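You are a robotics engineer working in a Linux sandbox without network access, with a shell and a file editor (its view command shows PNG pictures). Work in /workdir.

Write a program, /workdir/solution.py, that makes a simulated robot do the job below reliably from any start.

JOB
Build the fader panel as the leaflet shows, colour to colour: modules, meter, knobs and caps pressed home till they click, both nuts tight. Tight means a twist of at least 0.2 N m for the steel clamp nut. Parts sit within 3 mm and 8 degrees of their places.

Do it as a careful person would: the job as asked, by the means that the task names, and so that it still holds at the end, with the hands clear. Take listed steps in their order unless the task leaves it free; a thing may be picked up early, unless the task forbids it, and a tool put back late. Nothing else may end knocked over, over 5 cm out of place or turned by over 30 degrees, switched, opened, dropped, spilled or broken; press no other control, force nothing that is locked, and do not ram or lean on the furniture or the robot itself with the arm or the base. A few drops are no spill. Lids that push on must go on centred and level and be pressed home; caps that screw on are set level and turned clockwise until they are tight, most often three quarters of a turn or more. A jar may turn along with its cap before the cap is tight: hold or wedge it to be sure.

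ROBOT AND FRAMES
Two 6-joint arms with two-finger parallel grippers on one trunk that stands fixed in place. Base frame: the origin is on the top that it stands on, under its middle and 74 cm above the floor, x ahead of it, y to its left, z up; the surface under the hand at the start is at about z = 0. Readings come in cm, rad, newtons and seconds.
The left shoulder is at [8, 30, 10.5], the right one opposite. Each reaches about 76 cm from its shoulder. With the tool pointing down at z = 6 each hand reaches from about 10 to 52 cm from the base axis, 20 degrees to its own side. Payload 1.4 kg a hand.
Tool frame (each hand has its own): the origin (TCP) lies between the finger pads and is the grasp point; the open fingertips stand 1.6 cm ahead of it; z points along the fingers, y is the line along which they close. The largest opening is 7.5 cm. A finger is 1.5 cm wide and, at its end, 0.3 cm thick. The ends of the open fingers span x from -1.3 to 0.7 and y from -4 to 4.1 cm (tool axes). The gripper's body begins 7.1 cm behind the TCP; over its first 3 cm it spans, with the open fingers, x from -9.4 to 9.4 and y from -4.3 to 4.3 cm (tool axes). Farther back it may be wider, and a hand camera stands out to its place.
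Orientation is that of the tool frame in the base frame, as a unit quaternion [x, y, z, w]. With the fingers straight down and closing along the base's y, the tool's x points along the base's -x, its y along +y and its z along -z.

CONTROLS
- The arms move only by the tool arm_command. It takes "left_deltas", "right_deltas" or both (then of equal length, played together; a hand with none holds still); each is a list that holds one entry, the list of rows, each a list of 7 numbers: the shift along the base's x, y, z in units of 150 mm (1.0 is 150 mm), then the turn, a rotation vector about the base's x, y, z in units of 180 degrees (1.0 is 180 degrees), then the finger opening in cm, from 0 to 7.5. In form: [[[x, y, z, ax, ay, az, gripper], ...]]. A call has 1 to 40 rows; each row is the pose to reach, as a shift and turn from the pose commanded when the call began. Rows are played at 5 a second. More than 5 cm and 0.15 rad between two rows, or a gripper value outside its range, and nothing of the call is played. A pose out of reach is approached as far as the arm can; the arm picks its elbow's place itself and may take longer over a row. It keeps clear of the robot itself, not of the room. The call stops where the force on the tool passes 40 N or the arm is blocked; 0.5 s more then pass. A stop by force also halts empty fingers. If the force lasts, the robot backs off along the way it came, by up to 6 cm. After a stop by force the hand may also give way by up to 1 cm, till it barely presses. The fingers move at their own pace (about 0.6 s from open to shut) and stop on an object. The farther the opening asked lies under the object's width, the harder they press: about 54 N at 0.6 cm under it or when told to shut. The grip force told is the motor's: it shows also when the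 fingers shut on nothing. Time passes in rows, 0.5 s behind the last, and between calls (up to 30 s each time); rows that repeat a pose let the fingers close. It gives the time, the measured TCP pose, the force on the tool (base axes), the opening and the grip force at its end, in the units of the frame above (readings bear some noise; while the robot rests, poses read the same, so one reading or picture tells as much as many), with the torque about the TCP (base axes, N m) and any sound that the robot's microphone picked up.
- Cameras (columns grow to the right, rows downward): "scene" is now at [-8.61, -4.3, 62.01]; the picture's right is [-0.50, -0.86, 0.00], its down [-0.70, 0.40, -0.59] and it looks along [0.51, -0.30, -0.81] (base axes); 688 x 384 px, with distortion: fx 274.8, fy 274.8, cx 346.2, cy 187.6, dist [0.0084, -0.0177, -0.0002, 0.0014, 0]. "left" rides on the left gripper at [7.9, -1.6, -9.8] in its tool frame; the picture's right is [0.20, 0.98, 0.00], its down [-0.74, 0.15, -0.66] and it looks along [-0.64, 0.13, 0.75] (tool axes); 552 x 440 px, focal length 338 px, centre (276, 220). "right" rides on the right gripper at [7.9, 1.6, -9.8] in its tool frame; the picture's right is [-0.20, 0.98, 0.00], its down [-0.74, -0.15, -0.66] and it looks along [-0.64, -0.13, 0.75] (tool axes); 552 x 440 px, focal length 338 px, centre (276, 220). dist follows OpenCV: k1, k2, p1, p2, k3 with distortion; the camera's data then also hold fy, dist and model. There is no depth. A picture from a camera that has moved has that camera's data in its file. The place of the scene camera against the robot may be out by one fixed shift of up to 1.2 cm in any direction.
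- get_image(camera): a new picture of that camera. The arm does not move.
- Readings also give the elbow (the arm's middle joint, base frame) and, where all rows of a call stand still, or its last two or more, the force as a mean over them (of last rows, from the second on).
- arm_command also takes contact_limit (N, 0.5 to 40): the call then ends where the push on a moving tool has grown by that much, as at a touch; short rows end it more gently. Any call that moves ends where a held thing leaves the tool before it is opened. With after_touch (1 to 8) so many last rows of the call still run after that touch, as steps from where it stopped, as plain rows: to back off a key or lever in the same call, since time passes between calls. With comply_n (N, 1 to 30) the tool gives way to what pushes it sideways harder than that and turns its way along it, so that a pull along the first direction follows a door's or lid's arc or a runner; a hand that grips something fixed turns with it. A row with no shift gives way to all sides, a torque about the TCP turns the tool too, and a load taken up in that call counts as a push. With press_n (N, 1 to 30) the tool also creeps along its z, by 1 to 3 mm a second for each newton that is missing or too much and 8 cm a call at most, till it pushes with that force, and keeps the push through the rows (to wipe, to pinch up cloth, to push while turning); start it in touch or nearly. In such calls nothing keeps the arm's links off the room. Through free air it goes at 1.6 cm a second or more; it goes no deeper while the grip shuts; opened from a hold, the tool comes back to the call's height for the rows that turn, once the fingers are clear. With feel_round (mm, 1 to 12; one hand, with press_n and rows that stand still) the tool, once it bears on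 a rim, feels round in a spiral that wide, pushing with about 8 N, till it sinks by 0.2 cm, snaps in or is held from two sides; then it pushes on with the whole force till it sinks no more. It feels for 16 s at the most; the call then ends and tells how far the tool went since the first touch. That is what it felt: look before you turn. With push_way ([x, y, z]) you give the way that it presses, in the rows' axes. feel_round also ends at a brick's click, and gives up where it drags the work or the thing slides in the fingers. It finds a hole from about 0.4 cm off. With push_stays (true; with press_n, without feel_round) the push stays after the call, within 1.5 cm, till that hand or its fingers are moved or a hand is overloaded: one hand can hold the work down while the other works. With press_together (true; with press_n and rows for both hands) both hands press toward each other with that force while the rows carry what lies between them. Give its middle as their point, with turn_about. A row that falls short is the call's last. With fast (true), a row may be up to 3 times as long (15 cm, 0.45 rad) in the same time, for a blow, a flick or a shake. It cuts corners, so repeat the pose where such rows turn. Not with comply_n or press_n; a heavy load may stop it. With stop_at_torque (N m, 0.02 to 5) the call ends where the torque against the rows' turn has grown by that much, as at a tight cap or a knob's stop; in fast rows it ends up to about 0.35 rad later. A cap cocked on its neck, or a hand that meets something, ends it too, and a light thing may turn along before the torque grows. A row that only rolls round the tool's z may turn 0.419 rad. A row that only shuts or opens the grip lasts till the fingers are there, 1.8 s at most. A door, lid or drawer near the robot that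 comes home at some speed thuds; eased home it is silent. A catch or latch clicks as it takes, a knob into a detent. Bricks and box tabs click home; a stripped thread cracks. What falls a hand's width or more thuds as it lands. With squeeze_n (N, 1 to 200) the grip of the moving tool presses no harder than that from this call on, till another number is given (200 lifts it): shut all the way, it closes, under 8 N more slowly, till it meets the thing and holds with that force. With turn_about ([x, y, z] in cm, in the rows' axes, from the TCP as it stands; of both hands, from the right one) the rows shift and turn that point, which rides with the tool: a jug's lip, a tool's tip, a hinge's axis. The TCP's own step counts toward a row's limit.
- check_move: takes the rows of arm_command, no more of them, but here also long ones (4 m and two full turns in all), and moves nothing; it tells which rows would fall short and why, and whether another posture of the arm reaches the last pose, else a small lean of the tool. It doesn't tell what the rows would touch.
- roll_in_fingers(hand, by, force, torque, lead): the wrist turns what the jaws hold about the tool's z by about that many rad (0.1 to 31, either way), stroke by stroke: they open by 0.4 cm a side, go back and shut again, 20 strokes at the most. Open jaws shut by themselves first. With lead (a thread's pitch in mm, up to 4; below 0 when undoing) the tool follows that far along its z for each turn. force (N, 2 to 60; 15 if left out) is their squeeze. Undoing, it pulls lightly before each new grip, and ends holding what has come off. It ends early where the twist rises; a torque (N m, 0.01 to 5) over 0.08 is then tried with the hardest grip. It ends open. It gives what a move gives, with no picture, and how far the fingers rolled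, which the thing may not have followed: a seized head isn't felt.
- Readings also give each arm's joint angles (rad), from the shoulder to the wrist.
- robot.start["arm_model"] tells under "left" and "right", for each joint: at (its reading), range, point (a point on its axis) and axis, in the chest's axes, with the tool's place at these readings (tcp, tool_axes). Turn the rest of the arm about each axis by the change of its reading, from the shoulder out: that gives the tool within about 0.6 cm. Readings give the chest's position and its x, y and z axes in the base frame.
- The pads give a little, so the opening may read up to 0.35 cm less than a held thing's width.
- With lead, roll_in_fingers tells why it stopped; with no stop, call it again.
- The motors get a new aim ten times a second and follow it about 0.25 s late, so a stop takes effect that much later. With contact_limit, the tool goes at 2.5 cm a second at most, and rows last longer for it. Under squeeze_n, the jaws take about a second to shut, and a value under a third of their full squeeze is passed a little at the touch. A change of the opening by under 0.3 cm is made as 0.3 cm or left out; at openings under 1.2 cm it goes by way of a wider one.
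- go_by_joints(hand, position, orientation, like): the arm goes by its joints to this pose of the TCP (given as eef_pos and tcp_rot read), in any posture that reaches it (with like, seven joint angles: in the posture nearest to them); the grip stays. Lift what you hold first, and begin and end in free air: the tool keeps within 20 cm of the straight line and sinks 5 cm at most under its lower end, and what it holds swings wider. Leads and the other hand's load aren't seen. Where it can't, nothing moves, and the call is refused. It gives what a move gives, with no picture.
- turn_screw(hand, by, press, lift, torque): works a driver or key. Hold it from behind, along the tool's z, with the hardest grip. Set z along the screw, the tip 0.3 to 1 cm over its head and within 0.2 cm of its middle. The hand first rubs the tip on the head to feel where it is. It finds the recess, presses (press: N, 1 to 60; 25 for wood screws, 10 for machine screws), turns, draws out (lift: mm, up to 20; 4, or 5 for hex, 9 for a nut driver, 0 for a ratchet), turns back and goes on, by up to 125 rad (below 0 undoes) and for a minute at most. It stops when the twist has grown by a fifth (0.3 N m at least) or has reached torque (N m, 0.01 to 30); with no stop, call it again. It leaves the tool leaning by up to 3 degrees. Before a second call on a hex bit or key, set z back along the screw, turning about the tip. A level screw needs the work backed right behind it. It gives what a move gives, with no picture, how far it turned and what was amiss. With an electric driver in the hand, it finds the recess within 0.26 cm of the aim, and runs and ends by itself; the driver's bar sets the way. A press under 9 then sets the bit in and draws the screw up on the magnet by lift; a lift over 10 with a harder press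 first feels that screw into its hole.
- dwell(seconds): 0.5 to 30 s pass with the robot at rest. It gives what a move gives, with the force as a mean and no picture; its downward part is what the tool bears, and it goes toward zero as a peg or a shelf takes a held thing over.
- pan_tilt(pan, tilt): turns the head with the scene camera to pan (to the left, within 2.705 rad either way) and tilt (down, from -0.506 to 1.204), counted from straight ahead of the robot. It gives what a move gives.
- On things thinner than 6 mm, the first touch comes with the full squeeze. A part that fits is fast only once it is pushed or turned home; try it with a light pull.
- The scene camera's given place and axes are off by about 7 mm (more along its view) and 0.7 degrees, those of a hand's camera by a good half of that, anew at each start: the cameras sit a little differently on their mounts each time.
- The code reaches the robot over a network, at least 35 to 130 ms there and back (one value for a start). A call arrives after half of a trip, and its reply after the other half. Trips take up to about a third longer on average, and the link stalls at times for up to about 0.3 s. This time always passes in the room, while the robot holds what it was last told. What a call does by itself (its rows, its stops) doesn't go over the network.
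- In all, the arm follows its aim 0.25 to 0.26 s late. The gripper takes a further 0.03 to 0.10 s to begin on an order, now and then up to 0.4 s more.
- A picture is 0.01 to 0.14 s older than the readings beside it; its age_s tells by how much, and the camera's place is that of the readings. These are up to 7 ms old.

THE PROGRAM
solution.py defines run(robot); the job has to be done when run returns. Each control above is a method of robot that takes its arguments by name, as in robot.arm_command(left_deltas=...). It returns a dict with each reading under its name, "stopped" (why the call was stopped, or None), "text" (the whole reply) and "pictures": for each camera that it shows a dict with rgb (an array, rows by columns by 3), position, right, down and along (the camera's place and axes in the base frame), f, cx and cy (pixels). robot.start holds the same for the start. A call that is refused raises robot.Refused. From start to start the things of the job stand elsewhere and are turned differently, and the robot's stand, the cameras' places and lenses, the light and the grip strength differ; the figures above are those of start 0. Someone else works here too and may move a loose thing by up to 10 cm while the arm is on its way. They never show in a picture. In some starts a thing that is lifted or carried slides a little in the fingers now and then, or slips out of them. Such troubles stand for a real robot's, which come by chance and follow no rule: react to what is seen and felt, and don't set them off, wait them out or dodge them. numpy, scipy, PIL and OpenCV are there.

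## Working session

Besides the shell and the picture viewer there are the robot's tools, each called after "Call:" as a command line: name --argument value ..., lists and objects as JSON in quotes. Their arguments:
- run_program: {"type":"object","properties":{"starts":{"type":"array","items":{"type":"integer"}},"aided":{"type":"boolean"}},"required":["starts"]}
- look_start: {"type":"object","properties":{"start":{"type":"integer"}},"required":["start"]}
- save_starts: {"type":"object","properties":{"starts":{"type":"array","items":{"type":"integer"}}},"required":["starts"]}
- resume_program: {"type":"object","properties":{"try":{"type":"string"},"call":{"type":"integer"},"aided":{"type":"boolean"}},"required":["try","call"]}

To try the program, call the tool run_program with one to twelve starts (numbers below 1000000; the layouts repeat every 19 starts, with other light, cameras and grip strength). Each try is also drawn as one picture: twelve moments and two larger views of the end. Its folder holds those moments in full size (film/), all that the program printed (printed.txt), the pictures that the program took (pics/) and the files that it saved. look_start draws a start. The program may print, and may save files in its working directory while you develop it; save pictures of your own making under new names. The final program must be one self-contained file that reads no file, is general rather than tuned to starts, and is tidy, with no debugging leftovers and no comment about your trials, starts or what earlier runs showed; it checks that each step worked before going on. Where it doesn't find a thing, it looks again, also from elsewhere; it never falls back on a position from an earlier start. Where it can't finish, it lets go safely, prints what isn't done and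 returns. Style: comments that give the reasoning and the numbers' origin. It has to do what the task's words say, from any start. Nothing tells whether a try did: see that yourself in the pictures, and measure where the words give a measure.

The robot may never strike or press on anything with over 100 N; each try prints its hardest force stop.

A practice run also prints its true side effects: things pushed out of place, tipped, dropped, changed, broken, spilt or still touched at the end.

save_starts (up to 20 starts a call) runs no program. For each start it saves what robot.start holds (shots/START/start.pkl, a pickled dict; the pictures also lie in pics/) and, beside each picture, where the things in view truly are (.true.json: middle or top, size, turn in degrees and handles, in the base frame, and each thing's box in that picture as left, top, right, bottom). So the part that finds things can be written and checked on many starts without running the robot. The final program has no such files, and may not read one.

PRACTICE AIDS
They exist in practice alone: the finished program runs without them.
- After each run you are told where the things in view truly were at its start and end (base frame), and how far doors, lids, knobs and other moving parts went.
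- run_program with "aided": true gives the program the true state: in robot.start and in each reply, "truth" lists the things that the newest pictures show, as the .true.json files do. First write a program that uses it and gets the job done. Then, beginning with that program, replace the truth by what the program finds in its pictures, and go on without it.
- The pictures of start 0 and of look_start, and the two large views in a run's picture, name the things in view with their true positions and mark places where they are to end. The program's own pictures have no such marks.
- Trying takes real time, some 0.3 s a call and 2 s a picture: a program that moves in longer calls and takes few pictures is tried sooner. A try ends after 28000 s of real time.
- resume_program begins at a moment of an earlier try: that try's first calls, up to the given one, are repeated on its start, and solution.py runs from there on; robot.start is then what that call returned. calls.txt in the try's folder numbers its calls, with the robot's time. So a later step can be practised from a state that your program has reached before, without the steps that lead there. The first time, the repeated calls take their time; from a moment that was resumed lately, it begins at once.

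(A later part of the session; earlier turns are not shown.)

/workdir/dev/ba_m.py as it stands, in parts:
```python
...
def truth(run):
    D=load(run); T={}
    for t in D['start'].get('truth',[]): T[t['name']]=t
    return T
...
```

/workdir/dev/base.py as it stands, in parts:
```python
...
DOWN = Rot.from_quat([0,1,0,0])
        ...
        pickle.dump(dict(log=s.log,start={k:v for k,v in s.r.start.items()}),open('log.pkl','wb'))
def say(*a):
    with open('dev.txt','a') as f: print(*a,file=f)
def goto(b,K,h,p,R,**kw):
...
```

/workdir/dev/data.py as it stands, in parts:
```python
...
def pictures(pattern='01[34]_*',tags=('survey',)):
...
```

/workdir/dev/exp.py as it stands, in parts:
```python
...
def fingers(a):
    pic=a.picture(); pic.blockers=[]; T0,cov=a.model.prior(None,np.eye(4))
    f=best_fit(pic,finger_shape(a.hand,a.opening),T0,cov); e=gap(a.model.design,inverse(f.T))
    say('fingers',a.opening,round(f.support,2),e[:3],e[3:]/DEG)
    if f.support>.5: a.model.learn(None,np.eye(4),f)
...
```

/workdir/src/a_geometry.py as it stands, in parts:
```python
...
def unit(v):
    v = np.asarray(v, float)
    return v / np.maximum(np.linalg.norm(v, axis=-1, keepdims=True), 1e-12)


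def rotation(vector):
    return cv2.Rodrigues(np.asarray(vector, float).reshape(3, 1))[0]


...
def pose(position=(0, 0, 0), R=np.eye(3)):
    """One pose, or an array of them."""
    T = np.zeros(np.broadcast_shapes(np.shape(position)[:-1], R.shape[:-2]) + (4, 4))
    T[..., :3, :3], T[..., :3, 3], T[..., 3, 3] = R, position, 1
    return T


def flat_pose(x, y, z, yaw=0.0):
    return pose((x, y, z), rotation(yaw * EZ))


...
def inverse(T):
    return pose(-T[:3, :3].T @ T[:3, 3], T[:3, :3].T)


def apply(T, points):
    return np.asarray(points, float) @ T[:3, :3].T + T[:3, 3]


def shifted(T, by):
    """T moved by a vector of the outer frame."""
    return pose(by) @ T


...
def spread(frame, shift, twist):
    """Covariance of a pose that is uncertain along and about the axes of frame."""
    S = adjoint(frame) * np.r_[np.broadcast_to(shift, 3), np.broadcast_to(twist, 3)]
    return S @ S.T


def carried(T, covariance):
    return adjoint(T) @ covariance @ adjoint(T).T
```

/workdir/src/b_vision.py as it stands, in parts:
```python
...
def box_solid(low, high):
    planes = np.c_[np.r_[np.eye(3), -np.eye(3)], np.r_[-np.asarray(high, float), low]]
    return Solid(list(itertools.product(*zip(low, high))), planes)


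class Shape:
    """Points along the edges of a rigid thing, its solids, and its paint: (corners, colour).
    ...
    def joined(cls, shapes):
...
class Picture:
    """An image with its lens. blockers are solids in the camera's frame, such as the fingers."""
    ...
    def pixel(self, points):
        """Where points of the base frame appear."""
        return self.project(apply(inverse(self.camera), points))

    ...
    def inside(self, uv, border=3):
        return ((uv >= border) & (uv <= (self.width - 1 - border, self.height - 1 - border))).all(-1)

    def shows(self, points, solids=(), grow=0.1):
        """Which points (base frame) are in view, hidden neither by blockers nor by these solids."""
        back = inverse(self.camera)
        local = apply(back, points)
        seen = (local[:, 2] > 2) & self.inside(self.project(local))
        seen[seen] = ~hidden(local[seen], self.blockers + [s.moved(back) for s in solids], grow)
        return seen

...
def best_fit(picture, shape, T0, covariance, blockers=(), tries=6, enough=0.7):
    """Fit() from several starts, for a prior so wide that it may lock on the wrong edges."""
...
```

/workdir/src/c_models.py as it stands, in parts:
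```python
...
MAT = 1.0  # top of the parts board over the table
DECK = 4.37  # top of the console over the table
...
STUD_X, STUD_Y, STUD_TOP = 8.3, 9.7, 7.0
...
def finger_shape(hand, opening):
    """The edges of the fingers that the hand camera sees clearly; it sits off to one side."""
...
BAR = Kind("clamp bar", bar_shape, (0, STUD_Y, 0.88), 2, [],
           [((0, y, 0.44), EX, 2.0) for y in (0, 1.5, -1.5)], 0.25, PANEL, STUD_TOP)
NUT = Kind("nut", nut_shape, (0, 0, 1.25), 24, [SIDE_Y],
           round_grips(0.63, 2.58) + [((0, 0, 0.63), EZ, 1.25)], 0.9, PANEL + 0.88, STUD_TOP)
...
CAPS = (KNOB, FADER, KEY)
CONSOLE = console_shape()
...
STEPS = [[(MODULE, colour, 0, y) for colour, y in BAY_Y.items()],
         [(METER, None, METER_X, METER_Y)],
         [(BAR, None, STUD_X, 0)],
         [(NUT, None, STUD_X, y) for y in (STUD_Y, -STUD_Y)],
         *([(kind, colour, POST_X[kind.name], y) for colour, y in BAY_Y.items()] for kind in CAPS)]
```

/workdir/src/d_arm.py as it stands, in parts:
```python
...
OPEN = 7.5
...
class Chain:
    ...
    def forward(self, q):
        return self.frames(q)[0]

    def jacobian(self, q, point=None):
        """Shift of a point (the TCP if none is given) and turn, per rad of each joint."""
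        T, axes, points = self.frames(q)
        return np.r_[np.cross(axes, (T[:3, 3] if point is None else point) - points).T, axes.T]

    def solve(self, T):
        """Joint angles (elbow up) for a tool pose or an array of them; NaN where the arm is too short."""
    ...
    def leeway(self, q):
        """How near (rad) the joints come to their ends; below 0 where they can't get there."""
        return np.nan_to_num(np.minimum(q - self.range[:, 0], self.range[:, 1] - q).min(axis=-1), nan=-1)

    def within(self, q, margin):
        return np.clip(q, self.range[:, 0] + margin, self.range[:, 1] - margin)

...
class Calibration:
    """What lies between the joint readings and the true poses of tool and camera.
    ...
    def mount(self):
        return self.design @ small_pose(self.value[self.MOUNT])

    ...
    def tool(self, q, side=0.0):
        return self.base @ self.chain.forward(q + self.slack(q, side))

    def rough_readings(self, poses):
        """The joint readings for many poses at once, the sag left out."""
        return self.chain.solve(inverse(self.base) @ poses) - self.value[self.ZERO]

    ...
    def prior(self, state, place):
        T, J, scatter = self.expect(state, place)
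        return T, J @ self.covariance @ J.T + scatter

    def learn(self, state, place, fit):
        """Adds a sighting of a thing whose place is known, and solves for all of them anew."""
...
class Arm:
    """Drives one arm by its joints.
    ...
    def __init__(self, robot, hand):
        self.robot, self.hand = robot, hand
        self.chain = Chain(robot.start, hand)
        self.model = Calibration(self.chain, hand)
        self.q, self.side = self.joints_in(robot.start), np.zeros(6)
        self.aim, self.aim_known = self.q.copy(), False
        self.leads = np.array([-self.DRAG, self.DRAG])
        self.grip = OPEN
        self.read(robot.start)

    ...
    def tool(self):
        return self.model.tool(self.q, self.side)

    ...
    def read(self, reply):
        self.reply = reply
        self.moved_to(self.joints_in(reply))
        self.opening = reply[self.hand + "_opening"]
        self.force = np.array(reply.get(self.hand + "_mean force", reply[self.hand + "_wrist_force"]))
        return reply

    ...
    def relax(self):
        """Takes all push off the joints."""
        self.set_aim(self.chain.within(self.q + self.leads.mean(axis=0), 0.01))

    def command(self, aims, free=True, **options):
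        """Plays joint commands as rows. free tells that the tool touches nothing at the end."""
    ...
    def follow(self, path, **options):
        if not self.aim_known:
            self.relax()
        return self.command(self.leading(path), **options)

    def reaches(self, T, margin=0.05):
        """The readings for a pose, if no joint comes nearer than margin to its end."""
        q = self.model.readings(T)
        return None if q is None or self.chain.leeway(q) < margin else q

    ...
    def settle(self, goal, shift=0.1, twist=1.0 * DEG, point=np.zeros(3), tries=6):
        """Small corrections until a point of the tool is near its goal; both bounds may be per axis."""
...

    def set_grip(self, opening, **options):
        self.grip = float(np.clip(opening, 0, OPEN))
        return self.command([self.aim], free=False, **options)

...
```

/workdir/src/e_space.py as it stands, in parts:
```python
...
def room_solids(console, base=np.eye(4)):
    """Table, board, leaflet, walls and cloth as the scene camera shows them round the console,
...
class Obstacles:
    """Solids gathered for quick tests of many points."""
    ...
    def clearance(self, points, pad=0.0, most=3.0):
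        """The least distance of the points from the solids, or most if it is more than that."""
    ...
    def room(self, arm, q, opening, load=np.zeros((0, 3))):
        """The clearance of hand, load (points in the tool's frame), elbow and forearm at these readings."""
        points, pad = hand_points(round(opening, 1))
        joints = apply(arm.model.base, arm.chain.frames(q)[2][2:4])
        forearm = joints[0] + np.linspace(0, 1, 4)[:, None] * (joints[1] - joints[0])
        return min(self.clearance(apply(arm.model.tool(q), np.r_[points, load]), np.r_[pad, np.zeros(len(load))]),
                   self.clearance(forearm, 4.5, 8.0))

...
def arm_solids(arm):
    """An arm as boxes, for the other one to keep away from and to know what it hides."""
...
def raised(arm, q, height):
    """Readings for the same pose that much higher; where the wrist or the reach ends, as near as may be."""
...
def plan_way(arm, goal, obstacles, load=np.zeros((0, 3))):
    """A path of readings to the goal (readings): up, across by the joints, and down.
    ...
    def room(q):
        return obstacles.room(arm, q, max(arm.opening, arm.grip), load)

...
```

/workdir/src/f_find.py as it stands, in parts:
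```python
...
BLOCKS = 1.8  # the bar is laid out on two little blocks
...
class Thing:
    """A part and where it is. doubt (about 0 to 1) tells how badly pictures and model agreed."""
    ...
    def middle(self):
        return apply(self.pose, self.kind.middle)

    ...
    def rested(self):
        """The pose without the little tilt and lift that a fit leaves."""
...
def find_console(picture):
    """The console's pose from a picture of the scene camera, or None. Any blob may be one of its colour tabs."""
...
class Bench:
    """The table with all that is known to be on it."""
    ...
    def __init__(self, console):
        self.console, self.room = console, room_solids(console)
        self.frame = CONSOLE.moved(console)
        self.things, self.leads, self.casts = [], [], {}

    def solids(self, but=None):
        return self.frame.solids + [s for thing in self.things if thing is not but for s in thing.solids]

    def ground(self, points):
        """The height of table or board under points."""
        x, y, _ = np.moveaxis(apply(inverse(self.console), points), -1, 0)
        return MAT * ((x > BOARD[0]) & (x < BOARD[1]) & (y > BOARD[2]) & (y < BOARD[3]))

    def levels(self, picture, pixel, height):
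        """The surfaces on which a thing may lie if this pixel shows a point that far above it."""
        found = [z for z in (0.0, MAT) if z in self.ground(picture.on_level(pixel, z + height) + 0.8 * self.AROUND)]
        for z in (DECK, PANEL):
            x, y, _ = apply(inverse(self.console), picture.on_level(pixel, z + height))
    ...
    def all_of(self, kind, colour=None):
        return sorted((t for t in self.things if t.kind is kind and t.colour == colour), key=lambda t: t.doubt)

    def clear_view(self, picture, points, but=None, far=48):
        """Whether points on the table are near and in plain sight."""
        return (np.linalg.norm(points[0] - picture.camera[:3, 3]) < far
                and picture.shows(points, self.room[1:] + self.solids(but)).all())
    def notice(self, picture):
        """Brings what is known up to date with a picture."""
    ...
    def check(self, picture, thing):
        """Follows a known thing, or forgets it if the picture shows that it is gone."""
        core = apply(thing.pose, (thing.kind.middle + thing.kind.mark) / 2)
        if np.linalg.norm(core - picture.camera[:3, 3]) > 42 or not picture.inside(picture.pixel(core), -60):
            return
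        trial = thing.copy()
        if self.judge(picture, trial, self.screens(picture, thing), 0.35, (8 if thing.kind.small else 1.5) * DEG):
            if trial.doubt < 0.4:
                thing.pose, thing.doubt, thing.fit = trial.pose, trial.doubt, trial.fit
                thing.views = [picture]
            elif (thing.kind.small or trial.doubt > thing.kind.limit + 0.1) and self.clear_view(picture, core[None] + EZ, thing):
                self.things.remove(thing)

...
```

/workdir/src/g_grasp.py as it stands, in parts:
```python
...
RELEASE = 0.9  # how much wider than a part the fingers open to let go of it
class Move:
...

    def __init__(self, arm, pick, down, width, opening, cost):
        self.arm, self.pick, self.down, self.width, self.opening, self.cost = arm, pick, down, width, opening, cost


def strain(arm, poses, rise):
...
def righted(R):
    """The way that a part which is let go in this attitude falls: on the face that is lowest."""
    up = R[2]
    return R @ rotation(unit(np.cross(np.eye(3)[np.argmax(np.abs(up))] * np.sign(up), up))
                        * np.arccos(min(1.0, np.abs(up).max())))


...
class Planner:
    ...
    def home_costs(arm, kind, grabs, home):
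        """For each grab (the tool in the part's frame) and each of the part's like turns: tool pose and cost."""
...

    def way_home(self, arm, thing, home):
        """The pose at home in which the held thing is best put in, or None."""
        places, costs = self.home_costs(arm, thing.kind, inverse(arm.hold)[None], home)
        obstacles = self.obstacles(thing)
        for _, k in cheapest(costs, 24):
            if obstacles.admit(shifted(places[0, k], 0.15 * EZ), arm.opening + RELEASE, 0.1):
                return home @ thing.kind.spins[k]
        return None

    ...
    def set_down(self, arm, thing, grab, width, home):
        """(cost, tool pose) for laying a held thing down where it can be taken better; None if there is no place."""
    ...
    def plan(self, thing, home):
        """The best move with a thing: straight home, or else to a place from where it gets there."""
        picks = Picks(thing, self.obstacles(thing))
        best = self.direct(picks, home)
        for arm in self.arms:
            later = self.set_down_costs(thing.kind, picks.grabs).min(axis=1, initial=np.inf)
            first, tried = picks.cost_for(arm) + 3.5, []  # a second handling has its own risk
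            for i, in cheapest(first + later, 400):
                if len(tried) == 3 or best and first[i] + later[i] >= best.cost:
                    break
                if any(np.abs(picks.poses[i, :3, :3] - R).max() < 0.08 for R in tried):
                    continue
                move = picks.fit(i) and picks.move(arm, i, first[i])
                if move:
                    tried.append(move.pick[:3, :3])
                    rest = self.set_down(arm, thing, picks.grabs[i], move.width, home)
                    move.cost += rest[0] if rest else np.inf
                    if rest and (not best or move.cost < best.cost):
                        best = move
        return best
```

```bash
cd /workdir; python3 - <<'E'
p='src/f_find.py'; s=open(p).read()
s=s.replace('''        self.things, self.leads, self.casts = [], [], {}

    def solids(self, but=None):
        return self.frame.solids + [s for thing in self.things if thing is not but for s in thing.solids]
''','''        self.things, self.leads, self.casts = [], [], {}
        self.built = CONSOLE  # with the parts that are home, in the console's frame
        self.blocks = []

    def solids(self, but=None):
        return self.frame.solids + self.blocks + [s for t in self.things if t is not but for s in t.solids]

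    def seat(self, thing, T):
        """Notes that a thing is home, or with None that it isn't after all."""
        self.things = [t for t in self.things if t is not thing] + [thing] * (T is not None)
        thing.pose, thing.seated, thing.views = T, T is not None, []
        back = inverse(self.console)
        self.built = Shape.joined([CONSOLE] + [t.shape.moved(back @ t.pose) for t in self.things if t.seated])
''')
s=s.replace('''        return sorted((t for t in self.things if t.kind is kind and t.colour == colour), key=lambda t: t.doubt)
''','''        return sorted((t for t in self.things if t.kind is kind and t.colour == colour), key=lambda t: t.doubt)

    def loose(self):
        return [thing for thing in self.things if not thing.seated]
''')
open(p,'w').write(s)
p='src/d_arm.py'; s=open(p).read()
s=s.replace('''        self.grip = OPEN
        self.read(robot.start)''','''        self.grip, self.parked, self.load = OPEN, False, None
        self.read(robot.start)''')
s=s.replace('''    def set_grip(self, opening''','''    def pushing(self, T, point, force):
        """The command with which a point of the tool, which is at T, pushes with a force (N, base axes)."""
        q = self.model.readings(T)
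        torque = self.chain.jacobian(q, apply(self.chain.forward(q), point))[:3].T @ force / 100
        drag = np.clip(torque / self.STIFFNESS, -self.DRAG, self.DRAG)
        return self.chain.within(q + self.leads.mean(axis=0) + drag + torque / self.STIFFNESS, 0.01)

    def set_grip(self, opening''')
open(p,'w').write(s)
p='src/g_grasp.py'; s=open(p).read()
s=s.replace('''    def way_home(self, arm, thing, home):
        """The pose at home in which the held thing is best put in, or None."""
        places, costs = self.home_costs(arm, thing.kind, inverse(arm.hold)[None], home)
        obstacles = self.obstacles(thing)''','''    def way_home(self, arm, home):
        """The pose at home in which the held thing is best put in, or None."""
        thing = arm.load.thing
        places, costs = self.home_costs(arm, thing.kind, inverse(arm.load.hold)[None], home)
        obstacles = self.obstacles()''')
s=s.replace('''    def __init__(self, arm, pick, down, width, opening, cost):
        self.arm, self.pick, self.down, self.width, self.opening, self.cost = arm, pick, down, width, opening, cost
''','''    def __init__(self, arm, pick, down, width, opening, cost):
        self.arm, self.pick, self.down, self.width, self.opening, self.cost = arm, pick, down, width, opening, cost
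        self.direct = True
''')
s=s.replace('''                    move.cost += rest[0] if rest else np.inf
''','''                    move.cost, move.direct = move.cost + (rest[0] if rest else np.inf), False
''')
open(p,'w').write(s)
E
cat > src/h_look.py <<'E'
from g_grasp import *
from base import say  # DEV

# ---------------------------------------------------------------------------
# Getting about and looking round.
# ---------------------------------------------------------------------------


class Trouble(Exception):
    """A step went wrong in a way that a new try may mend."""


class Load:
    """A thing in the fingers. hold is its pose in the tool's frame."""

    def __init__(self, thing, hold, width):
        self.thing, self.width = thing, width
        # The pads centre it and turn its nearest axis along the way they close.
        across = hold[1, :3]
        k = np.argmax(np.abs(across))
        R = hold[:3, :3] if thing.kind.turns == 24 and k < 2 else (
            rotation(np.cross(hold[:3, k] * np.sign(across[k]), EY)) @ hold[:3, :3])
        self.point = min((grip[0] for grip in thing.kind.grips), key=lambda p: np.linalg.norm(apply(hold, p)))
        self.hold = pose(apply(hold, self.point) * (1, 0, 1) - R @ self.point, R)
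        self.expect(self.hold, (0.25, 0.04, 0.15), (0.7, 2.5, 0.7))

    def expect(self, hold, shift, degrees):
        self.usual, self.scatter = hold, spread(pose(apply(hold, self.point)), shift, np.array(degrees) * DEG)

    @property
    def points(self):
        return apply(self.hold, self.thing.kind.points)

    def see(self, picture, mount):
        """Measures the hold. False if the thing isn't seen in the fingers."""
        back = inverse(mount)
        fit = best_fit(picture, self.thing.shape, back @ self.usual, carried(back, self.scatter), tries=2)
        if fit.support < 0.6 or fit.strain > 3.5:
            # It may have slid or swung between the pads.
            wide = spread(back @ pose(apply(self.hold, self.point)), (0.5, 0.06, 0.4), np.array([2, 12, 2]) * DEG)
            other = best_fit(picture, self.thing.shape, back @ self.hold, wide)
            if other.support > fit.support + 0.05:
                fit = other
                self.expect(mount @ fit.T, (0.3, 0.05, 0.3), (1, 4, 1))
        self.support = fit.support
        if fit.support > 0.4:
            self.hold = mount @ fit.T
        return fit.support > 0.4


class Scout:
    """Both arms, the bench, and all that it takes to know where things are."""

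    # Half a module's length round each thing may be in the way after someone has moved it,
    # so long ways keep above the tallest of them.
    CLUTTER = box_solid((-100, -150, 0), (150, 150, MAT + 4.2))

    def __init__(self, robot):
        self.robot = robot
        self.arms = [Arm(robot, hand) for hand in ("left", "right")]
        self.random = np.random.default_rng(0)
        self.bench, self.planner, self.views = None, None, {}

    # -- Moving ---------------------------------------------------------------

    def obstacles(self, arm):
        other = next(a for a in self.arms if a is not arm)
        studs = box_solid((-10.2, -17.2, 0), (10.2, 11.2, STUD_TOP)).moved(self.bench.console)
        return Obstacles(self.bench.room + self.bench.solids() + arm_solids(other) + [self.CLUTTER, studs])

    def verify(self, arm):
        """Raises Trouble if the last move was stopped or the load has gone."""
        if arm.load and arm.opening < arm.load.width - 0.6:
            self.lose(arm)
        if arm.reply["stopped"]:
            raise Trouble(f"the {arm.hand} arm was stopped: {arm.reply['stopped']}")

    def lose(self, arm):
        thing, arm.load = arm.load.thing, None
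        self.bench.leads.append((arm.tool[:3, 3] * (1, 1, 0) + MAT * EZ, thing.colour or thing.kind))
        raise Trouble(f"the {thing} has left the fingers")

    def travel(self, arm, q):
        """Takes an arm to joint readings by a free way, after the other one has made room."""
        for other in self.arms:
            if other is not arm and not other.parked:
                self.park(other)
        self.drive(arm, q)

    def drive(self, arm, q):
        load = arm.load.points if arm.load else np.zeros((0, 3))
        path = plan_way(arm, q, self.obstacles(arm), load)
        if path is None:
            raise Trouble(f"no free way for the {arm.hand} arm")
        arm.parked = False
        arm.follow(path)
        self.verify(arm)

    def glide(self, arm, *goals):
        """Moves the tool along straight lines."""
        path, origin = [], arm.tool
        for goal in goals:
            part, origin = arm.line(goal, origin=origin), goal
            if part is None:
                raise Trouble(f"beyond the {arm.hand} arm's reach")
            path += part
        arm.follow(path)
        self.verify(arm)

    def rise(self, arm, height):
        arm.follow([raised(arm, arm.here, h) for h in np.linspace(0, height, int(height) + 2)[1:]])
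        self.verify(arm)

    def park(self, arm):
        """Folds an arm high on its own side, as far out as the wall allows."""
        outward, obstacles = np.sign(arm.chain.foot[1]) * arm.chain.sign[0], self.obstacles(arm)
        for heading in (50, 35, 20, 5):
            q = np.array([outward * heading * DEG, -0.11, 1.87, 1.38, np.pi / 2, 0])
            if obstacles.room(arm, q, OPEN) >= 3:
                break
        self.drive(arm, q)
        arm.parked = True

    # -- Taking pictures ------------------------------------------------------

    def look(self, arm, pressing=False):
        """A picture of the hand's camera, placed by the console where that is in view."""
        model, bench = arm.model, self.bench
        model.drift = np.eye(4)
        picture = arm.picture()
        if arm.load:
            picture.shows_load = arm.load.see(picture, model.mount)
            picture.blockers += [s.moved(inverse(model.mount) @ arm.load.hold) for s in arm.load.thing.shape.solids]
        T, covariance = model.prior(picture.state, bench.console)
        if pressing:
            # The joints give behind their encoders.
            covariance = covariance + spread(inverse(model.mount), 0.35, 1.0 * DEG)
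        screens = [solid.moved(inverse(picture.camera)) for thing in bench.loose() for solid in thing.solids]
        fit = best_fit(picture, bench.built, T, covariance, screens, tries=6 if len(model.sightings) < 8 else 2)
        picture.anchored = fit.support > 0.6 and fit.count > 60
        if picture.anchored:
            miss = gap(picture.camera @ inverse(model.mount), bench.console @ inverse(model.mount @ fit.T))  # DEV
            say('   look', arm.hand, round(fit.support, 2), fit.count, round(fit.strain, 1), miss[:3], miss[3:] / DEG, *(('load', round(arm.load.support, 2), apply(arm.load.hold, arm.load.point), gap(arm.load.usual, arm.load.hold)[3:] / DEG) if arm.load else ()))  # DEV
            if not pressing:
                model.learn(picture.state, bench.console, fit)
            picture.camera = bench.console @ inverse(fit.T)
            model.drift = picture.camera @ inverse(arm.tool @ model.mount)
        else:  # DEV
            say('   look', arm.hand, 'free', round(fit.support, 2), fit.count, *(('load', round(arm.load.support, 2), apply(arm.load.hold, arm.load.point), gap(arm.load.usual, arm.load.hold)[3:] / DEG) if arm.load else ()))  # DEV
        return picture

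    def study(self, arm):
        picture = self.look(arm)
        self.bench.notice(picture)
        return picture

    def locate_console(self):
        """Finds the console with the scene camera, turning the head if it has to."""
        data, (pan, tilt) = self.robot.start["pictures"]["scene"], self.robot.start["head pan, tilt"]
        for turn_by in (0, 0, 0.4, -0.4, 0.8):
            console = find_console(Picture(data))
            if console is not None:
                self.bench = Bench(console)
                self.planner = Planner(self.bench, self.arms)
                return
            self.robot.pan_tilt(pan=pan + turn_by, tilt=tilt)
            data = self.robot.get_image(camera="scene")["pictures"]["scene"]
        raise Trouble("the console isn't in sight")

    def aimed_at(self, arm, point, distances, count):
        """Random readings with which the camera looks at a point from such a distance; the sight lines."""
        yaw, tilt, distance = self.random.uniform((-np.pi, -0.25, distances[0]), (np.pi, 0.5, distances[1]), (count, 3)).T
        R = Rotation.from_euler("ZY", np.c_[yaw, -tilt]).as_matrix() @ DOWN
        sight = R @ arm.model.mount[:3, 2] * distance[:, None]
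        q = arm.model.rough_readings(pose(point - sight - R @ arm.model.mount[:3, 3], R))
        good = arm.chain.leeway(q) > 0.07
        return q[good], sight[good]

    def see_fingers(self, arm):
        """The fingers show how the camera sits on the hand."""
        picture = arm.picture()
        picture.blockers = []
        fit = best_fit(picture, finger_shape(arm.hand, arm.opening), *arm.model.prior(None, np.eye(4)))
        say('   fingers', arm.opening, round(fit.support, 2))  # DEV
        if fit.support > 0.5:
            arm.model.learn(None, np.eye(4), fit)

    def calibrate(self, arm):
        """Looks at the console from the postures that tell most about the arm's errors."""
        console, model, obstacles = self.bench.console, arm.model, self.obstacles(arm)
        self.see_fingers(arm)
        views = []
        for distances in ((19, 30), (25, 45)):
            if len(views) < 30:
                readings, sights = self.aimed_at(arm, apply(console, (0, -2, DECK)), distances, 300)
                views += [(q, np.linalg.norm(sight)) for q, sight in zip(readings[:70], sights)
                          if obstacles.room(arm, q, OPEN) > 1.5]

        def gain(view):
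            q, distance = view
            _, J, scatter = model.expect((q, np.sign(q - arm.q)), console)
            learnt = np.linalg.slogdet(np.eye(6) + np.linalg.solve(scatter * (distance / 20) ** 2, J @ model.covariance @ J.T))[1]
            # The first view is a plain one that shows the whole console.
            return learnt - (3 * abs(q[5]) + abs(distance - 27) if not done else 0)

        done = 0
        for _ in range(min(12, len(views))):
            q, _ = views.pop(int(np.argmax([gain(view) for view in views])))
            arm.grip = (OPEN, 5, 3, 1.8, OPEN)[done]
            try:
                self.travel(arm, q)
            except Trouble:
                continue
            if self.look(arm).anchored:
                model.drift, done = np.eye(4), done + 1
                if done == 5:
                    say('calibrated', arm.hand, gap(model.design, model.mount)[:3], model.value[:6] / DEG, model.value[6:9])  # DEV
                    return
                if done > 1:
                    self.see_fingers(arm)
        raise Trouble(f"the {arm.hand} camera doesn't find the console")

    def overviews(self, arm):
        """Postures high over the table, each with the cells of the bench's grid that it shows well."""
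        if arm not in self.views:
            cells, obstacles, lens = self.bench.cells, self.obstacles(arm), arm.picture()
            screens, views = self.bench.room[2:] + self.bench.frame.solids, []
            # The hand points down, more or less, at any heading and roll.
            for q in self.random.uniform([-1.8, -0.4, 0.8, 0.9, 1.0, -1.95], [1.8, 0.7, 2.1, 1.48, 2.15, 1.95], (1200, 6)):
                T = arm.model.tool(q)
                if len(views) < 350 and 9 < T[2, 3] < 30 and T[2, 2] < -0.6 and obstacles.room(arm, q, OPEN) > 2:
                    lens.camera = T @ arm.model.mount
                    sight = cells - lens.camera[:3, 3]
                    distance = np.linalg.norm(sight, axis=1)
                    shown = (distance < 43) & (-sight[:, 2] > 0.6 * distance) & lens.inside(lens.pixel(cells), 18)
                    shown[shown] = lens.shows(cells[shown], screens, 0.5)
                    views.append((q, shown))
            self.views[arm] = views
        return self.views[arm]

    def sweep(self, arm, interest, least, until=lambda: False):
        """Takes the overviews that show most of the interesting cells, whose interest then fades."""
        views = self.overviews(arm)
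        for _ in range(10):
            worth = [interest @ shown - 2 * np.abs(q - arm.q).max() for q, shown in views]
            q, shown = views[int(np.argmax(worth))]
            if until() or (interest * (interest > 0.2)) @ shown < least:
                return
            del views[int(np.argmax(worth))]
            arm.grip = OPEN
            try:
                self.travel(arm, q)
            except Trouble:
                continue
            self.study(arm)
            interest[shown] *= 0.1

    def survey(self):
        self.locate_console()
        bench = self.bench
        for arm in self.arms:
            self.park(arm)
        interest = np.ones(len(bench.cells))
        for arm in self.arms:
            self.calibrate(arm)
            # Each arm's errors tell a little about where the robot truly stands against the console.
            base = sum(a.model.value[Calibration.FOOT][:2] for a in self.arms) * 0.4
            bench.room = room_solids(bench.console, flat_pose(*base, 0))
            share = np.where(bench.cells[:, 1] * arm.chain.foot[1] > 0, 1, 0.15 if arm is self.arms[0] else 1)
            mine = interest * share
            self.sweep(arm, mine, 5)
            interest = mine / share
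        for thing in bench.all_of(BAR):
            bench.blocks = [box_solid((-1.3, -11, -BLOCKS), (1.3, 11, -0.1)).moved(thing.rested())]
        say('survey', [(str(t), t.middle.round(1).tolist(), round(t.doubt, 2)) for t in bench.things])  # DEV

    def inspect(self, point, earlier=()):
        """Looks at a point from near, and from another side than the earlier pictures did."""
        options = []
        for arm in self.arms:
            readings, sights = self.aimed_at(arm, point, (16, 34), 600)
            costs = 0.25 * np.linalg.norm(sights, axis=1) + 0.3 * np.abs(readings - arm.q).max(axis=1) + arm.parked
            for picture in earlier:
                costs += 6 * np.maximum(unit(sights) @ unit(point - picture.camera[:3, 3]) - 0.6, 0)
            options += [(cost, arm, q, sight) for cost, q, sight in zip(costs, readings, sights)]
        screens = Obstacles(self.bench.room[1:] + [s for s in self.bench.solids() if s.clearance(point) > 0.7])
        obstacles = {arm: self.obstacles(arm) for arm in self.arms}
        for _, arm, q, sight in sorted(options, key=lambda option: option[0])[:200]:
            line = point + 0.5 * EZ - np.linspace(0.05, 0.8, 25)[:, None] * sight
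            if screens.clearance(line) > 0.3 and obstacles[arm].room(arm, q, OPEN) > 0.5:
                arm.grip = OPEN
                self.travel(arm, q)
                return self.study(arm)
        raise Trouble("no view of that place")

    def find(self, kind, colour):
        """A loose part of this kind: known already, or looked for where there are signs of it, then everywhere."""
        bench, tried = self.bench, []

        def known():
            return [thing for thing in bench.all_of(kind, colour) if not thing.seated]

        for search in range(3):
            for _ in range(8):
                if known():
                    return known()[0]
                # A cap of that colour may have been taken for another kind.
                signs = [(t.middle, t.views) for t in bench.loose() if t.kind in CAPS and t.colour == colour
                         and kind in CAPS and (not t.sure or t.doubt > 0.3 or len(bench.all_of(t.kind, colour)) > 1)]
                signs = [(point, []) for point, what in bench.leads[::-1] if what in (kind, colour or kind)
                         and all(np.linalg.norm((point - t.middle)[:2]) > 2.5 for t in bench.things)] + signs
                signs = [s for s in signs if sum(np.linalg.norm(s[0] - point) < 3 for point in tried) < 2]
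                if not signs:
                    break
                point, views = signs[0]
                tried.append(point)
                say(' inspect', point)  # DEV
                try:
                    self.inspect(point, views)
                except Trouble:
                    tried.append(point)
            # Who moves a thing leaves it within 10 cm.
            last = bench.last_seen.get((kind, colour))
            near = np.ones(len(bench.cells)) if last is None or search else (
                np.linalg.norm((bench.cells - last)[:, :2], axis=1) < 14) * 3.0
            say(' sweep', search, last)  # DEV
            for arm in sorted(self.arms, key=lambda a: np.linalg.norm(near @ bench.cells / near.sum() - a.chain.foot)):
                self.sweep(arm, near, 4, known)
        if known():
            return known()[0]
        raise Trouble(f"the {colour + ' ' if colour else ''}{kind.name} is nowhere to be seen")
E
cat > src/i_job.py <<'E'
from h_look import *

# ---------------------------------------------------------------------------
# The job.
# ---------------------------------------------------------------------------


def heard(reply, sound):
    return any(line.startswith("heard") and sound in line for line in reply["text"].splitlines())


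class Job(Scout):
    HOVER = 3.0  # the last look at a part is from this far above the grip

    def approach(self, kind, colour, home):
        """Brings a hand over a part, until the look from there confirms the plan."""
        arm, picture = None, None
        for _ in range(8):
            thing = self.find(kind, colour)
            move = self.planner.plan(thing, home)
            say(' plan', thing, thing.middle, round(np.degrees(np.arccos(np.clip(thing.pose[2, 2], -1, 1)))), round(thing.doubt, 2), thing.sure, move and (move.arm.hand, move.direct, round(move.cost, 1), round(np.degrees(np.arccos(-move.pick[2, 2]))), move.opening))  # DEV
            fresh = picture is not None and thing.views[0] is picture
            if move is None or fresh and not thing.sure:
                arm, picture = None, self.inspect(thing.middle, thing.views)
                continue
            q = move.arm.reaches(shifted(move.pick, -self.HOVER * move.down), 0.03)
            q = raised(move.arm, move.arm.model.readings(move.pick), self.HOVER) if q is None else q
            shift, twist = np.linalg.norm(gap(move.arm.tool, move.arm.model.tool(q)).reshape(2, 3), axis=1)
            if fresh and arm is move.arm and shift < 1.5 and twist < 0.35:
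                return thing, move, q
            arm = move.arm
            arm.grip = move.opening
            self.travel(arm, q)
            picture = self.study(arm)
        raise Trouble(f"no sure way to take the {thing}")

    def take(self, kind, colour, home):
        thing, move, q = self.approach(kind, colour, home)
        arm = move.arm
        arm.grip = move.opening
        self.glide(arm, shifted(move.pick, -2.0 * move.down), move.pick)
        arm.settle(move.pick, (0.15, 0.15, 0.1), 1.5 * DEG, tries=3)
        say(' at pick', gap(move.pick, arm.tool)[:3], arm.force)  # DEV
        hold = inverse(arm.tool) @ thing.pose
        arm.set_grip(0)
        say(' gripped', arm.opening, move.width)  # DEV
        self.bench.forget(thing)
        if abs(arm.opening - move.width + 0.05) > 0.35:
            self.let_go(arm, move.opening)
            self.bench.leads.append((thing.middle, colour or kind))
            raise Trouble(f"the fingers didn't get the {thing} as planned")
        arm.load = Load(thing, hold, move.width)
        self.rise(arm, self.HOVER)
        if not self.look(arm).shows_load:
            raise Trouble(f"the {thing} isn't seen in the fingers")
        return arm, move

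    def let_go(self, arm, opening):
        arm.load = None
        arm.relax()
        arm.set_grip(opening)
        self.rise(arm, self.HOVER)

    def lay_down(self, arm, home):
        """Lays the load on a free place, turned as far upright as the hand can."""
        load, bench = arm.load, self.bench
        thing = load.thing
        for _ in range(4):
            found = self.planner.set_down(arm, thing, inverse(load.hold), load.width, home)
            if found is None:
                raise Trouble(f"no place for the {thing}")
            T = found[1] @ load.hold
            self.travel(arm, raised(arm, arm.model.readings(found[1]), self.HOVER))
            self.study(arm)
            points = apply(T, thing.kind.points)
            moved = np.linalg.norm(gap(T, found[1] @ load.hold).reshape(2, 3), axis=1) > (0.4, 0.1)
            if not moved.any() and Obstacles(bench.solids()).clearance(points) > 0.8:
                break
        goal = T @ inverse(load.hold)
        say(' lay down at', apply(T, thing.kind.middle), round(np.degrees(np.arccos(np.clip(T[2, 2], -1, 1)))), round(found[0], 1))  # DEV
        # Commanded 2 mm too deep, the soft arm sets it down with about 2 N.
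        self.glide(arm, shifted(goal, 1.5 * EZ), shifted(goal, -0.2 * EZ))
        self.let_go(arm, load.width + RELEASE + 0.6)
        R = righted(T[:3, :3])
        lying = Thing(thing.kind, thing.colour, pose(apply(T, thing.kind.middle) - R @ thing.kind.middle, R))
        lying.pose = lying.rested()
        bench.things.append(lying)
        self.study(arm)

    def aim(self, arm, T):
        """Brings the load to a pose over the console, by the pictures."""
        load = arm.load
        reach = np.ptp(load.thing.kind.corners, axis=0) / 2
        twist = np.minimum(0.07 / np.array([reach[1], reach[0], reach.max()]), 1.5 * DEG) * (2, 2, 1)
        for attempt in range(6):
            picture = self.look(arm)
            miss = gap(T, arm.tool @ load.hold)
            say('  aim', miss[:3], miss[3:] / DEG)  # DEV
            if not picture.shows_load or not picture.anchored:
                continue
            if np.linalg.norm(miss / np.r_[0.08, 0.08, 0.25, 1.5 * twist]) < 1.3:
                return
            goal = T @ inverse(load.hold)
            if arm.reaches(goal, 0.015) is None:
                raise Trouble(f"the {load.thing} sits too badly in the fingers")
            if np.linalg.norm(miss[:3]) > 0.5:
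                self.glide(arm, goal)
            arm.settle(goal, (0.06, 0.06, 0.15), twist, load.hold[:3, 3], tries=4)
            self.verify(arm)

    def height(self, arm):
        """How high the load's underside is over the table."""
        self.look(arm, pressing=True)
        T = arm.tool @ arm.load.hold
        arm.model.drift = np.eye(4)
        return T

    def put_in(self, arm, target):
        load = arm.load
        thing, kind = load.thing, load.thing.kind
        above = shifted(target, (kind.brim - kind.seat + 0.35) * EZ)
        self.travel(arm, raised(arm, arm.model.readings(above @ inverse(load.hold)), 0.8))
        for attempt in range(4):
            self.aim(arm, above)
            goal = target @ inverse(load.hold)
            drift = arm.model.drift
            arm.follow(arm.line(shifted(goal, 0.0 * EZ), 0.4), free=False)
            self.verify(arm)
            T = self.height(arm)
            arm.model.drift = drift
            say('  down', gap(target, T)[:3], gap(target, T)[3:] / DEG, arm.force)  # DEV
            if T[2, 3] < kind.brim - 0.25 or kind is NUT:
                break
            self.glide(arm, above @ inverse(load.hold))
        if kind is NUT:
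            return self.screw_on(arm, target)
        for force in (4,) if kind is BAR else (14, 20, 26, 32):
            reply = arm.command([arm.pushing(goal, load.hold[:3, 3], -force * EZ)], free=False)
            T = self.height(arm)  # DEV
            arm.model.drift = drift  # DEV
            say('  press', force, gap(target, T)[:3], gap(target, T)[3:] / DEG, arm.force)  # DEV
            if heard(reply, "snap") or reply["stopped"]:
                break
        arm.command([arm.pushing(goal, load.hold[:3, 3], -1 * EZ)], free=False)
        self.let_go(arm, load.width + RELEASE)
        self.confirm(arm, thing, target)

    def confirm(self, arm, thing, target):
        picture = self.look(arm)
        back = inverse(picture.camera)
        fit = best_fit(picture, thing.shape, back @ target, spread(back @ target, (0.05, 0.05, 0.3), 2 * DEG), self.bench.screens(picture))
        miss = gap(target, picture.camera @ fit.T)
        say(' confirm', thing, round(fit.support, 2), miss[:3], miss[3:] / DEG)  # DEV
        self.bench.seat(thing, target)

    def screw_on(self, arm, target):
        load = arm.load
        for _ in range(3):
            reply = arm.read(self.robot.roll_in_fingers(hand=arm.hand, by=12.0, force=20, torque=0.35, lead=1.0))
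            arm.aim_known = False
            arm.grip = arm.opening
            self.look(arm, pressing=True)
            say('  rolled', reply['text'])  # DEV
        self.let_go(arm, load.width + RELEASE)
        self.confirm(arm, load.thing, target)

    def install(self, kind, colour, home):
        for attempt in range(6):
            try:
                arm, move = self.take(kind, colour, home)
                target = self.planner.way_home(arm, home) if move.direct else None
                if target is None:
                    self.lay_down(arm, home)
                else:
                    self.put_in(arm, target)
                    return True
            except Trouble as trouble:
                say('TROUBLE', trouble)  # DEV
                for arm in self.arms:
                    if arm.load:
                        self.lay_down(arm, home)
        return False

    def work(self):
        self.survey()
        for step in STEPS:
            for kind, colour, x, y in step:
                say('=====', colour, kind.name)  # DEV
                self.install(kind, colour, self.bench.console @ flat_pose(x, y, kind.seat))
        for arm in self.arms:
            if not arm.parked:
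                self.park(arm)
E
python3 - <<'E'
p='/workdir/src/f_find.py'; s=open(p).read()
s=s.replace('''        self.blocks = []
''','''        self.blocks, self.last_seen = [], {}
        cells = apply(console, self.GRID)
        cells[:, 2] = self.ground(cells) + 1
        self.cells = cells[np.all([s.clearance(cells) > 0.5 for s in self.room[2:] + self.frame.solids], axis=0)]
''')
s=s.replace('''    def loose(self):''','''    def forget(self, thing):
        self.things.remove(thing)
        self.last_seen[thing.kind, thing.colour] = thing.middle

    def loose(self):''')
s=s.replace("                self.things.remove(thing)","                self.forget(thing)")
open(p,'w').write(s)
E
cat > dev/drive.py <<'E'
import sys; sys.path[:0]=['/workdir/dev','/workdir/src']
from i_job import *
import base, pickle, traceback, json
np.set_printoptions(precision=2,suppress=True,linewidth=200,legacy='1.25')
def extra(r): return [l for l in r['text'].split('\n') if not l.startswith(('left','right','chest','head','time','stops so far','stopped in'))]
class Rec:
    def __init__(s,robot,n=0): s.r=robot; s.start=robot.start; s.Refused=robot.Refused; s.n=n; s.truth={}; s.t=0; base.REC=s
    def __getattr__(s,name):
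        f=getattr(s.r,name)
        def g(**kw):
            s.n+=1; r=f(**kw); s.t=r.get('time_s',s.t)
            for t in r.get('truth') or []: s.truth[t['name']]=t
            if name not in('get_image','check_move') and (extra(r) or r['stopped']): say('   !',name,r['stopped'],extra(r))
            return r
        return g
def snapshot(job,name):
    R=job.robot; job.robot=None
    for a in job.arms: a.robot=None
    views=job.views; 
    with open(f'snap_{R.n}.pkl','wb') as f: pickle.dump(job,f)
    job.robot=R
    for a in job.arms: a.robot=R
    say('SNAP',R.n,name)
def run(robot):
    R=Rec(robot); job=Job(R)
    try: job.work()
    except Exception: say(traceback.format_exc()); print(traceback.format_exc()[-600:])
E
python3 - <<'E'
p='/workdir/dev/base.py'; s=open(p).read()
s=s.replace('''    with open('dev.txt','a') as f: print(*a,file=f)''','''    with open('dev.txt','a') as f: print(*([f'{REC.n} {REC.t:.0f}s'] if REC else []),*a,file=f)''')
s=s.replace("def say(","REC=None\ndef say(")
open(p,'w').write(s)
E
cat > solution.py <<'E'
import os; os.environ['OPENBLAS_NUM_THREADS']='1'
import sys; sys.path[:0]=['/workdir/dev','/workdir/src']
from drive import run
E
python3 -c "
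import solution
import pickle; s=pickle.load(open('shots/0/start.pkl','rb')); print(repr(s['head pan, tilt']))"
```

```text
[-0.527, 0.935]
```

```bash
cd /workdir; python3 - <<'E'
p='src/i_job.py'; s=open(p).read()
s=s.replace("fresh = picture is not None and thing.views[0] is picture","fresh = picture in thing.views[:1]")
a=s.index('    def work(self):')
s=s[:a]+'''    def work(self):
        if self.bench is None:  # DEV
            self.survey()
        for step in STEPS:
            for kind, colour, x, y in step:
                home = self.bench.console @ flat_pose(x, y, kind.seat)
                if not any(t.seated and np.allclose(t.pose[:3, 3], home[:3, 3], atol=0.5) for t in self.bench.things):
                    self.robot.snapshot(self, f'{colour} {kind.name}')  # DEV
                    self.install(kind, colour, home)
        for arm in self.arms:
            if not arm.parked:
                self.park(arm)
'''
open(p,'w').write(s)
E
cat > dev/drive.py <<'E'
import sys; sys.path[:0]=['/workdir/dev','/workdir/src']
from i_job import *
import base, pickle, traceback, json, copyreg, os
np.set_printoptions(precision=2,suppress=True,linewidth=200,legacy='1.25')
def extra(r): return [l for l in r['text'].split('\n') if not l.startswith(('left','right','chest','head','time','stops so far','stopped in'))]
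KINDS={k.name:k for k in (MODULE,METER,BAR,NUT,KNOB,FADER,KEY)}
class P(pickle.Pickler):
    def persistent_id(s,o):
        if isinstance(o,Kind): return ('kind',o.name)
        if isinstance(o,Rec): return ('robot',)
        if isinstance(o,Picture): return ('pic',o.camera)
        if isinstance(o,(Shape,Fit)): return ('none',)
class U(pickle.Unpickler):
    def persistent_load(s,p): return KINDS[p[1]] if p[0]=='kind' else s.robot if p[0]=='robot' else None
def load_snap(path,R=None):
    u=U(open(path,'rb')); u.robot=R; job=u.load(); B=job.bench; B.frame=CONSOLE.moved(B.console)
    for t in B.things: t.shape=t.kind.shapes[t.colour]; t.views=[]
    B.built=Shape.joined([CONSOLE]+[t.shape.moved(inverse(B.console)@t.pose) for t in B.things if t.seated])
    for a in job.arms:
        if a.load: a.load.thing.shape=a.load.thing.kind.shapes[a.load.thing.colour]
    return job
class Rec:
    def __init__(s,robot,n=0): s.r=robot; s.start=robot.start; s.Refused=robot.Refused; s.n=n; s.truth={}; s.t=0; base.REC=s
    def snapshot(s,job,name):
        keep=[a.reply for a in job.arms]
        for a in job.arms: a.reply={k:v for k,v in a.reply.items() if k!='pictures'}
        with open(f'snap_{s.n}.pkl','wb') as f: P(f).dump(job)
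        say('=====',name,'cpu',round(time.process_time()))
    def __getattr__(s,name):
        f=getattr(s.r,name)
        def g(**kw):
            s.n+=1; r=f(**kw); s.t=r.get('time_s',s.t)
            for t in r.get('truth') or []: s.truth[t['name']]=t
            if name not in('get_image','check_move') and (extra(r) or r['stopped']): say('   !',name,r['stopped'],extra(r))
            return r
        return g
_look=Scout.look
def look(self,arm,*a,**k):
    p=_look(self,arm,*a,**k)
    with open('looks.pkl','ab') as f: pickle.dump(dict(n=self.robot.n,hand=arm.hand,camera=p.camera,mount=arm.model.mount,opening=arm.opening,anchored=p.anchored,console=self.bench.console,q=arm.q,force=arm.force,
        load=arm.load and (arm.load.thing.kind.name,arm.load.thing.colour,arm.load.hold,arm.load.usual),things=[(t.kind.name,t.colour,t.pose,t.seated,t.doubt) for t in self.bench.things]),f)
    return p
Scout.look=look
def run(robot):
    R=Rec(robot)
    if 'arm_model' in robot.start: job=Job(R)
    else:
        run,n,*rest=open('/workdir/dev/resume.txt').read().split(); R.n=int(n); job=load_snap(f'/workdir/runs/{run}/snap_{n}.pkl',R)
        if rest:
            import importlib; return importlib.import_module(rest[0]).experiment(job)
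    try: job.work()
    except Exception: say(traceback.format_exc()); print(traceback.format_exc()[-600:])
E
python3 -c "import solution"; df -h /workdir | tail -1; du -sh runs
```

```text
/dev/vda        252G  2.7G   79G   4% /
1.3G	runs
```

Call:
run_program --starts '[1,6]'

```text
start 1: the program ran to its end; ended at 928 s after 781 calls; force stops 1, the hardest at 40 N; side effects: side panel leaflet is still touched; picture: runs/015_start1/film.png
truly, at the start (base frame, cm): module clamp bar middle [46.5, -13.5, 2.3], turned -90.0 degrees; red channel module middle [29.5, -36.5, 3.1], turned -90.0 degrees; red gain knob middle [14.6, -52.6, 0.9], turned -47.0 degrees; red fader cap middle [4.3, 7.9, 0.7], turned 131.0 degrees; red square keycap middle [32.3, 17.3, 1.6], turned -120.0 degrees; yellow channel module middle [29.5, -44.5, 3.1], turned -90.0 degrees; yellow gain knob middle [36.3, 24.6, 0.9], turned -164.0 degrees; yellow fader cap middle [49.9, -54.3, 1.7], turned -27.0 degrees; yellow square keycap middle [45.6, -52.8, 1.6], turned 146.0 degrees; blue channel module middle [29.5, 11.5, 3.1], turned -90.0 degrees; blue gain knob middle [16.4, -24.7, 0.9], turned 40.0 degrees; blue fader cap middle [49.1, -39.3, 1.7], turned 171.0 degrees; blue square keycap middle [41.0, 14.3, 1.6], turned -149.0 degrees; green channel module middle [29.5, 3.5, 3.1], turned -90.0 degrees; green gain knob middle [44.1, 8.7, 1.9], turned 101.0 degrees; green fader cap middle [42.3, -42.1, 1.7], turned -12.0 degrees
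truly, at the end (base frame, cm): module clamp bar middle [37.3, -13.5, 6.0], turned 91.0 degrees; red channel module middle [30.1, -7.2, 5.3], turned -90.0 degrees; red gain knob middle [34.1, -7.8, 6.1], turned -68.0 degrees; red fader cap middle [25.0, -14.4, 5.5], turned 112.0 degrees; red square keycap middle [32.3, 17.3, 1.6], turned -120.0 degrees; yellow channel module middle [30.0, -11.4, 4.1], turned -90.0 degrees; yellow gain knob middle [34.5, -10.4, 5.6], turned -166.0 degrees; yellow fader cap middle [49.1, -55.9, 2.2], turned -27.0 degrees; yellow square keycap middle [45.6, -52.8, 1.6], turned 146.0 degrees; blue channel module middle [30.0, -15.6, 4.1], turned -90.0 degrees; blue gain knob middle [16.4, -24.7, 0.9], turned 40.0 degrees; blue fader cap middle [49.1, -39.3, 1.7], turned 171.0 degrees; blue square keycap middle [41.0, 14.3, 1.6], turned -149.0 degrees; green channel module middle [30.0, -19.8, 4.1], turned -90.0 degrees; green gain knob middle [44.1, 8.7, 1.9], turned 101.0 degrees; green fader cap middle [42.3, -42.1, 1.7], turned -12.0 degrees
Traceback (most recent call last):
  File "/workdir/dev/drive.py", line 51, in run
    try: job.work()
         ~~~~~~~~^^
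  File "/workdir/src/i_job.py", line 195, in work
    self.park(arm)
    ~~~~~~~~~^^^^^
  File "/workdir/src/h_look.py", line 121, in park
    self.drive(arm, q)
    ~~~~~~~~~~^^^^^^^^
  File "/workdir/src/h_look.py", line 94, in drive
    raise Trouble(f"no free way for the {arm.hand} arm")
h_look.Trouble: no free way for the right arm

start 6: the program ran to its end; ended at 571 s after 475 calls; force stops 0; side effects: fp blue knob is still touched; picture: runs/015_start6/film.png
truly, at the start (base frame, cm): module clamp bar middle [46.5, -13.5, 2.3], turned -90.0 degrees; red channel module middle [29.5, -36.5, 3.1], turned -90.0 degrees; red fader cap middle [11.4, 4.1, 0.7], turned -107.0 degrees; red square keycap middle [43.5, 3.5, 1.6], turned -90.0 degrees; yellow channel module middle [29.5, -44.5, 3.1], turned -90.0 degrees; yellow gain knob middle [49.2, 22.3, 1.9], turned -147.0 degrees; yellow fader cap middle [42.5, -39.1, 1.7], turned -45.0 degrees; blue channel module middle [29.5, 11.5, 3.1], turned -90.0 degrees; blue gain knob middle [16.8, -50.7, 0.8], turned 92.0 degrees; blue square keycap middle [30.7, 27.5, 0.6], turned 167.0 degrees; green channel module middle [29.5, 3.5, 3.1], turned -90.0 degrees; green gain knob middle [36.9, 24.5, 0.9], turned 93.0 degrees; green fader cap middle [46.1, -52.5, 1.7], turned 33.0 degrees; green square keycap middle [11.4, 16.3, 0.6], turned 30.0 degrees; needle meter middle [45.7, -30.5, 2.8], turned -90.0 degrees; steel clamp nut middle [37.5, 33.8, 0.7], turned 110.0 degrees
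truly, at the end (base frame, cm): module clamp bar middle [38.3, -13.5, 5.2], turned 90.0 degrees; red channel module middle [30.0, -7.2, 4.1], turned -90.0 degrees; red gain knob middle [35.3, -7.3, 5.9], turned -67.0 degrees; red fader cap middle [11.4, 4.1, 0.7], turned -107.0 degrees; red square keycap middle [43.5, 3.5, 1.6], turned -90.0 degrees; yellow channel module middle [30.0, -11.4, 4.1], turned -90.0 degrees; yellow gain knob middle [34.6, -10.2, 5.5], turned -143.0 degrees; yellow fader cap middle [42.5, -39.1, 1.7], turned -45.0 degrees; yellow square keycap middle [38.5, -54.1, 1.6], turned -124.0 degrees; blue channel module middle [30.0, -15.6, 4.1], turned -90.0 degrees; blue gain knob middle [14.6, -56.1, 3.8], turned -158.0 degrees; blue fader cap middle [33.2, -51.8, 1.7], turned -118.0 degrees; blue square keycap middle [30.7, 27.5, 0.6], turned 167.0 degrees; green channel module middle [30.0, -19.8, 4.1], turned -90.0 degrees; green gain knob middle [36.9, 24.5, 0.9], turned 93.0 degrees; green fader cap middle [46.1, -52.5, 1.7], turned 33.0 degrees
: no place for the blue knob

During handling of the above exception, another exception occurred:

Traceback (most recent call last):
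  File "/workdir/dev/drive.py", line 51, in run
    try: job.work()
         ~~~~~~~~^^
  File "/workdir/src/i_job.py", line 192, in work
    self.install(kind, colour, home)
    ~~~~~~~~~~~~^^^^^^^^^^^^^^^^^^^^
  File "/workdir/src/i_job.py", line 181, in install
    self.lay_down(arm, home)
    ~~~~~~~~~~~~~^^^^^^^^^^^
  File "/workdir/src/i_job.py", line 71, in lay_down
    raise Trouble(f"no place for the {thing}")
h_look.Trouble: no place for the blue knob
```

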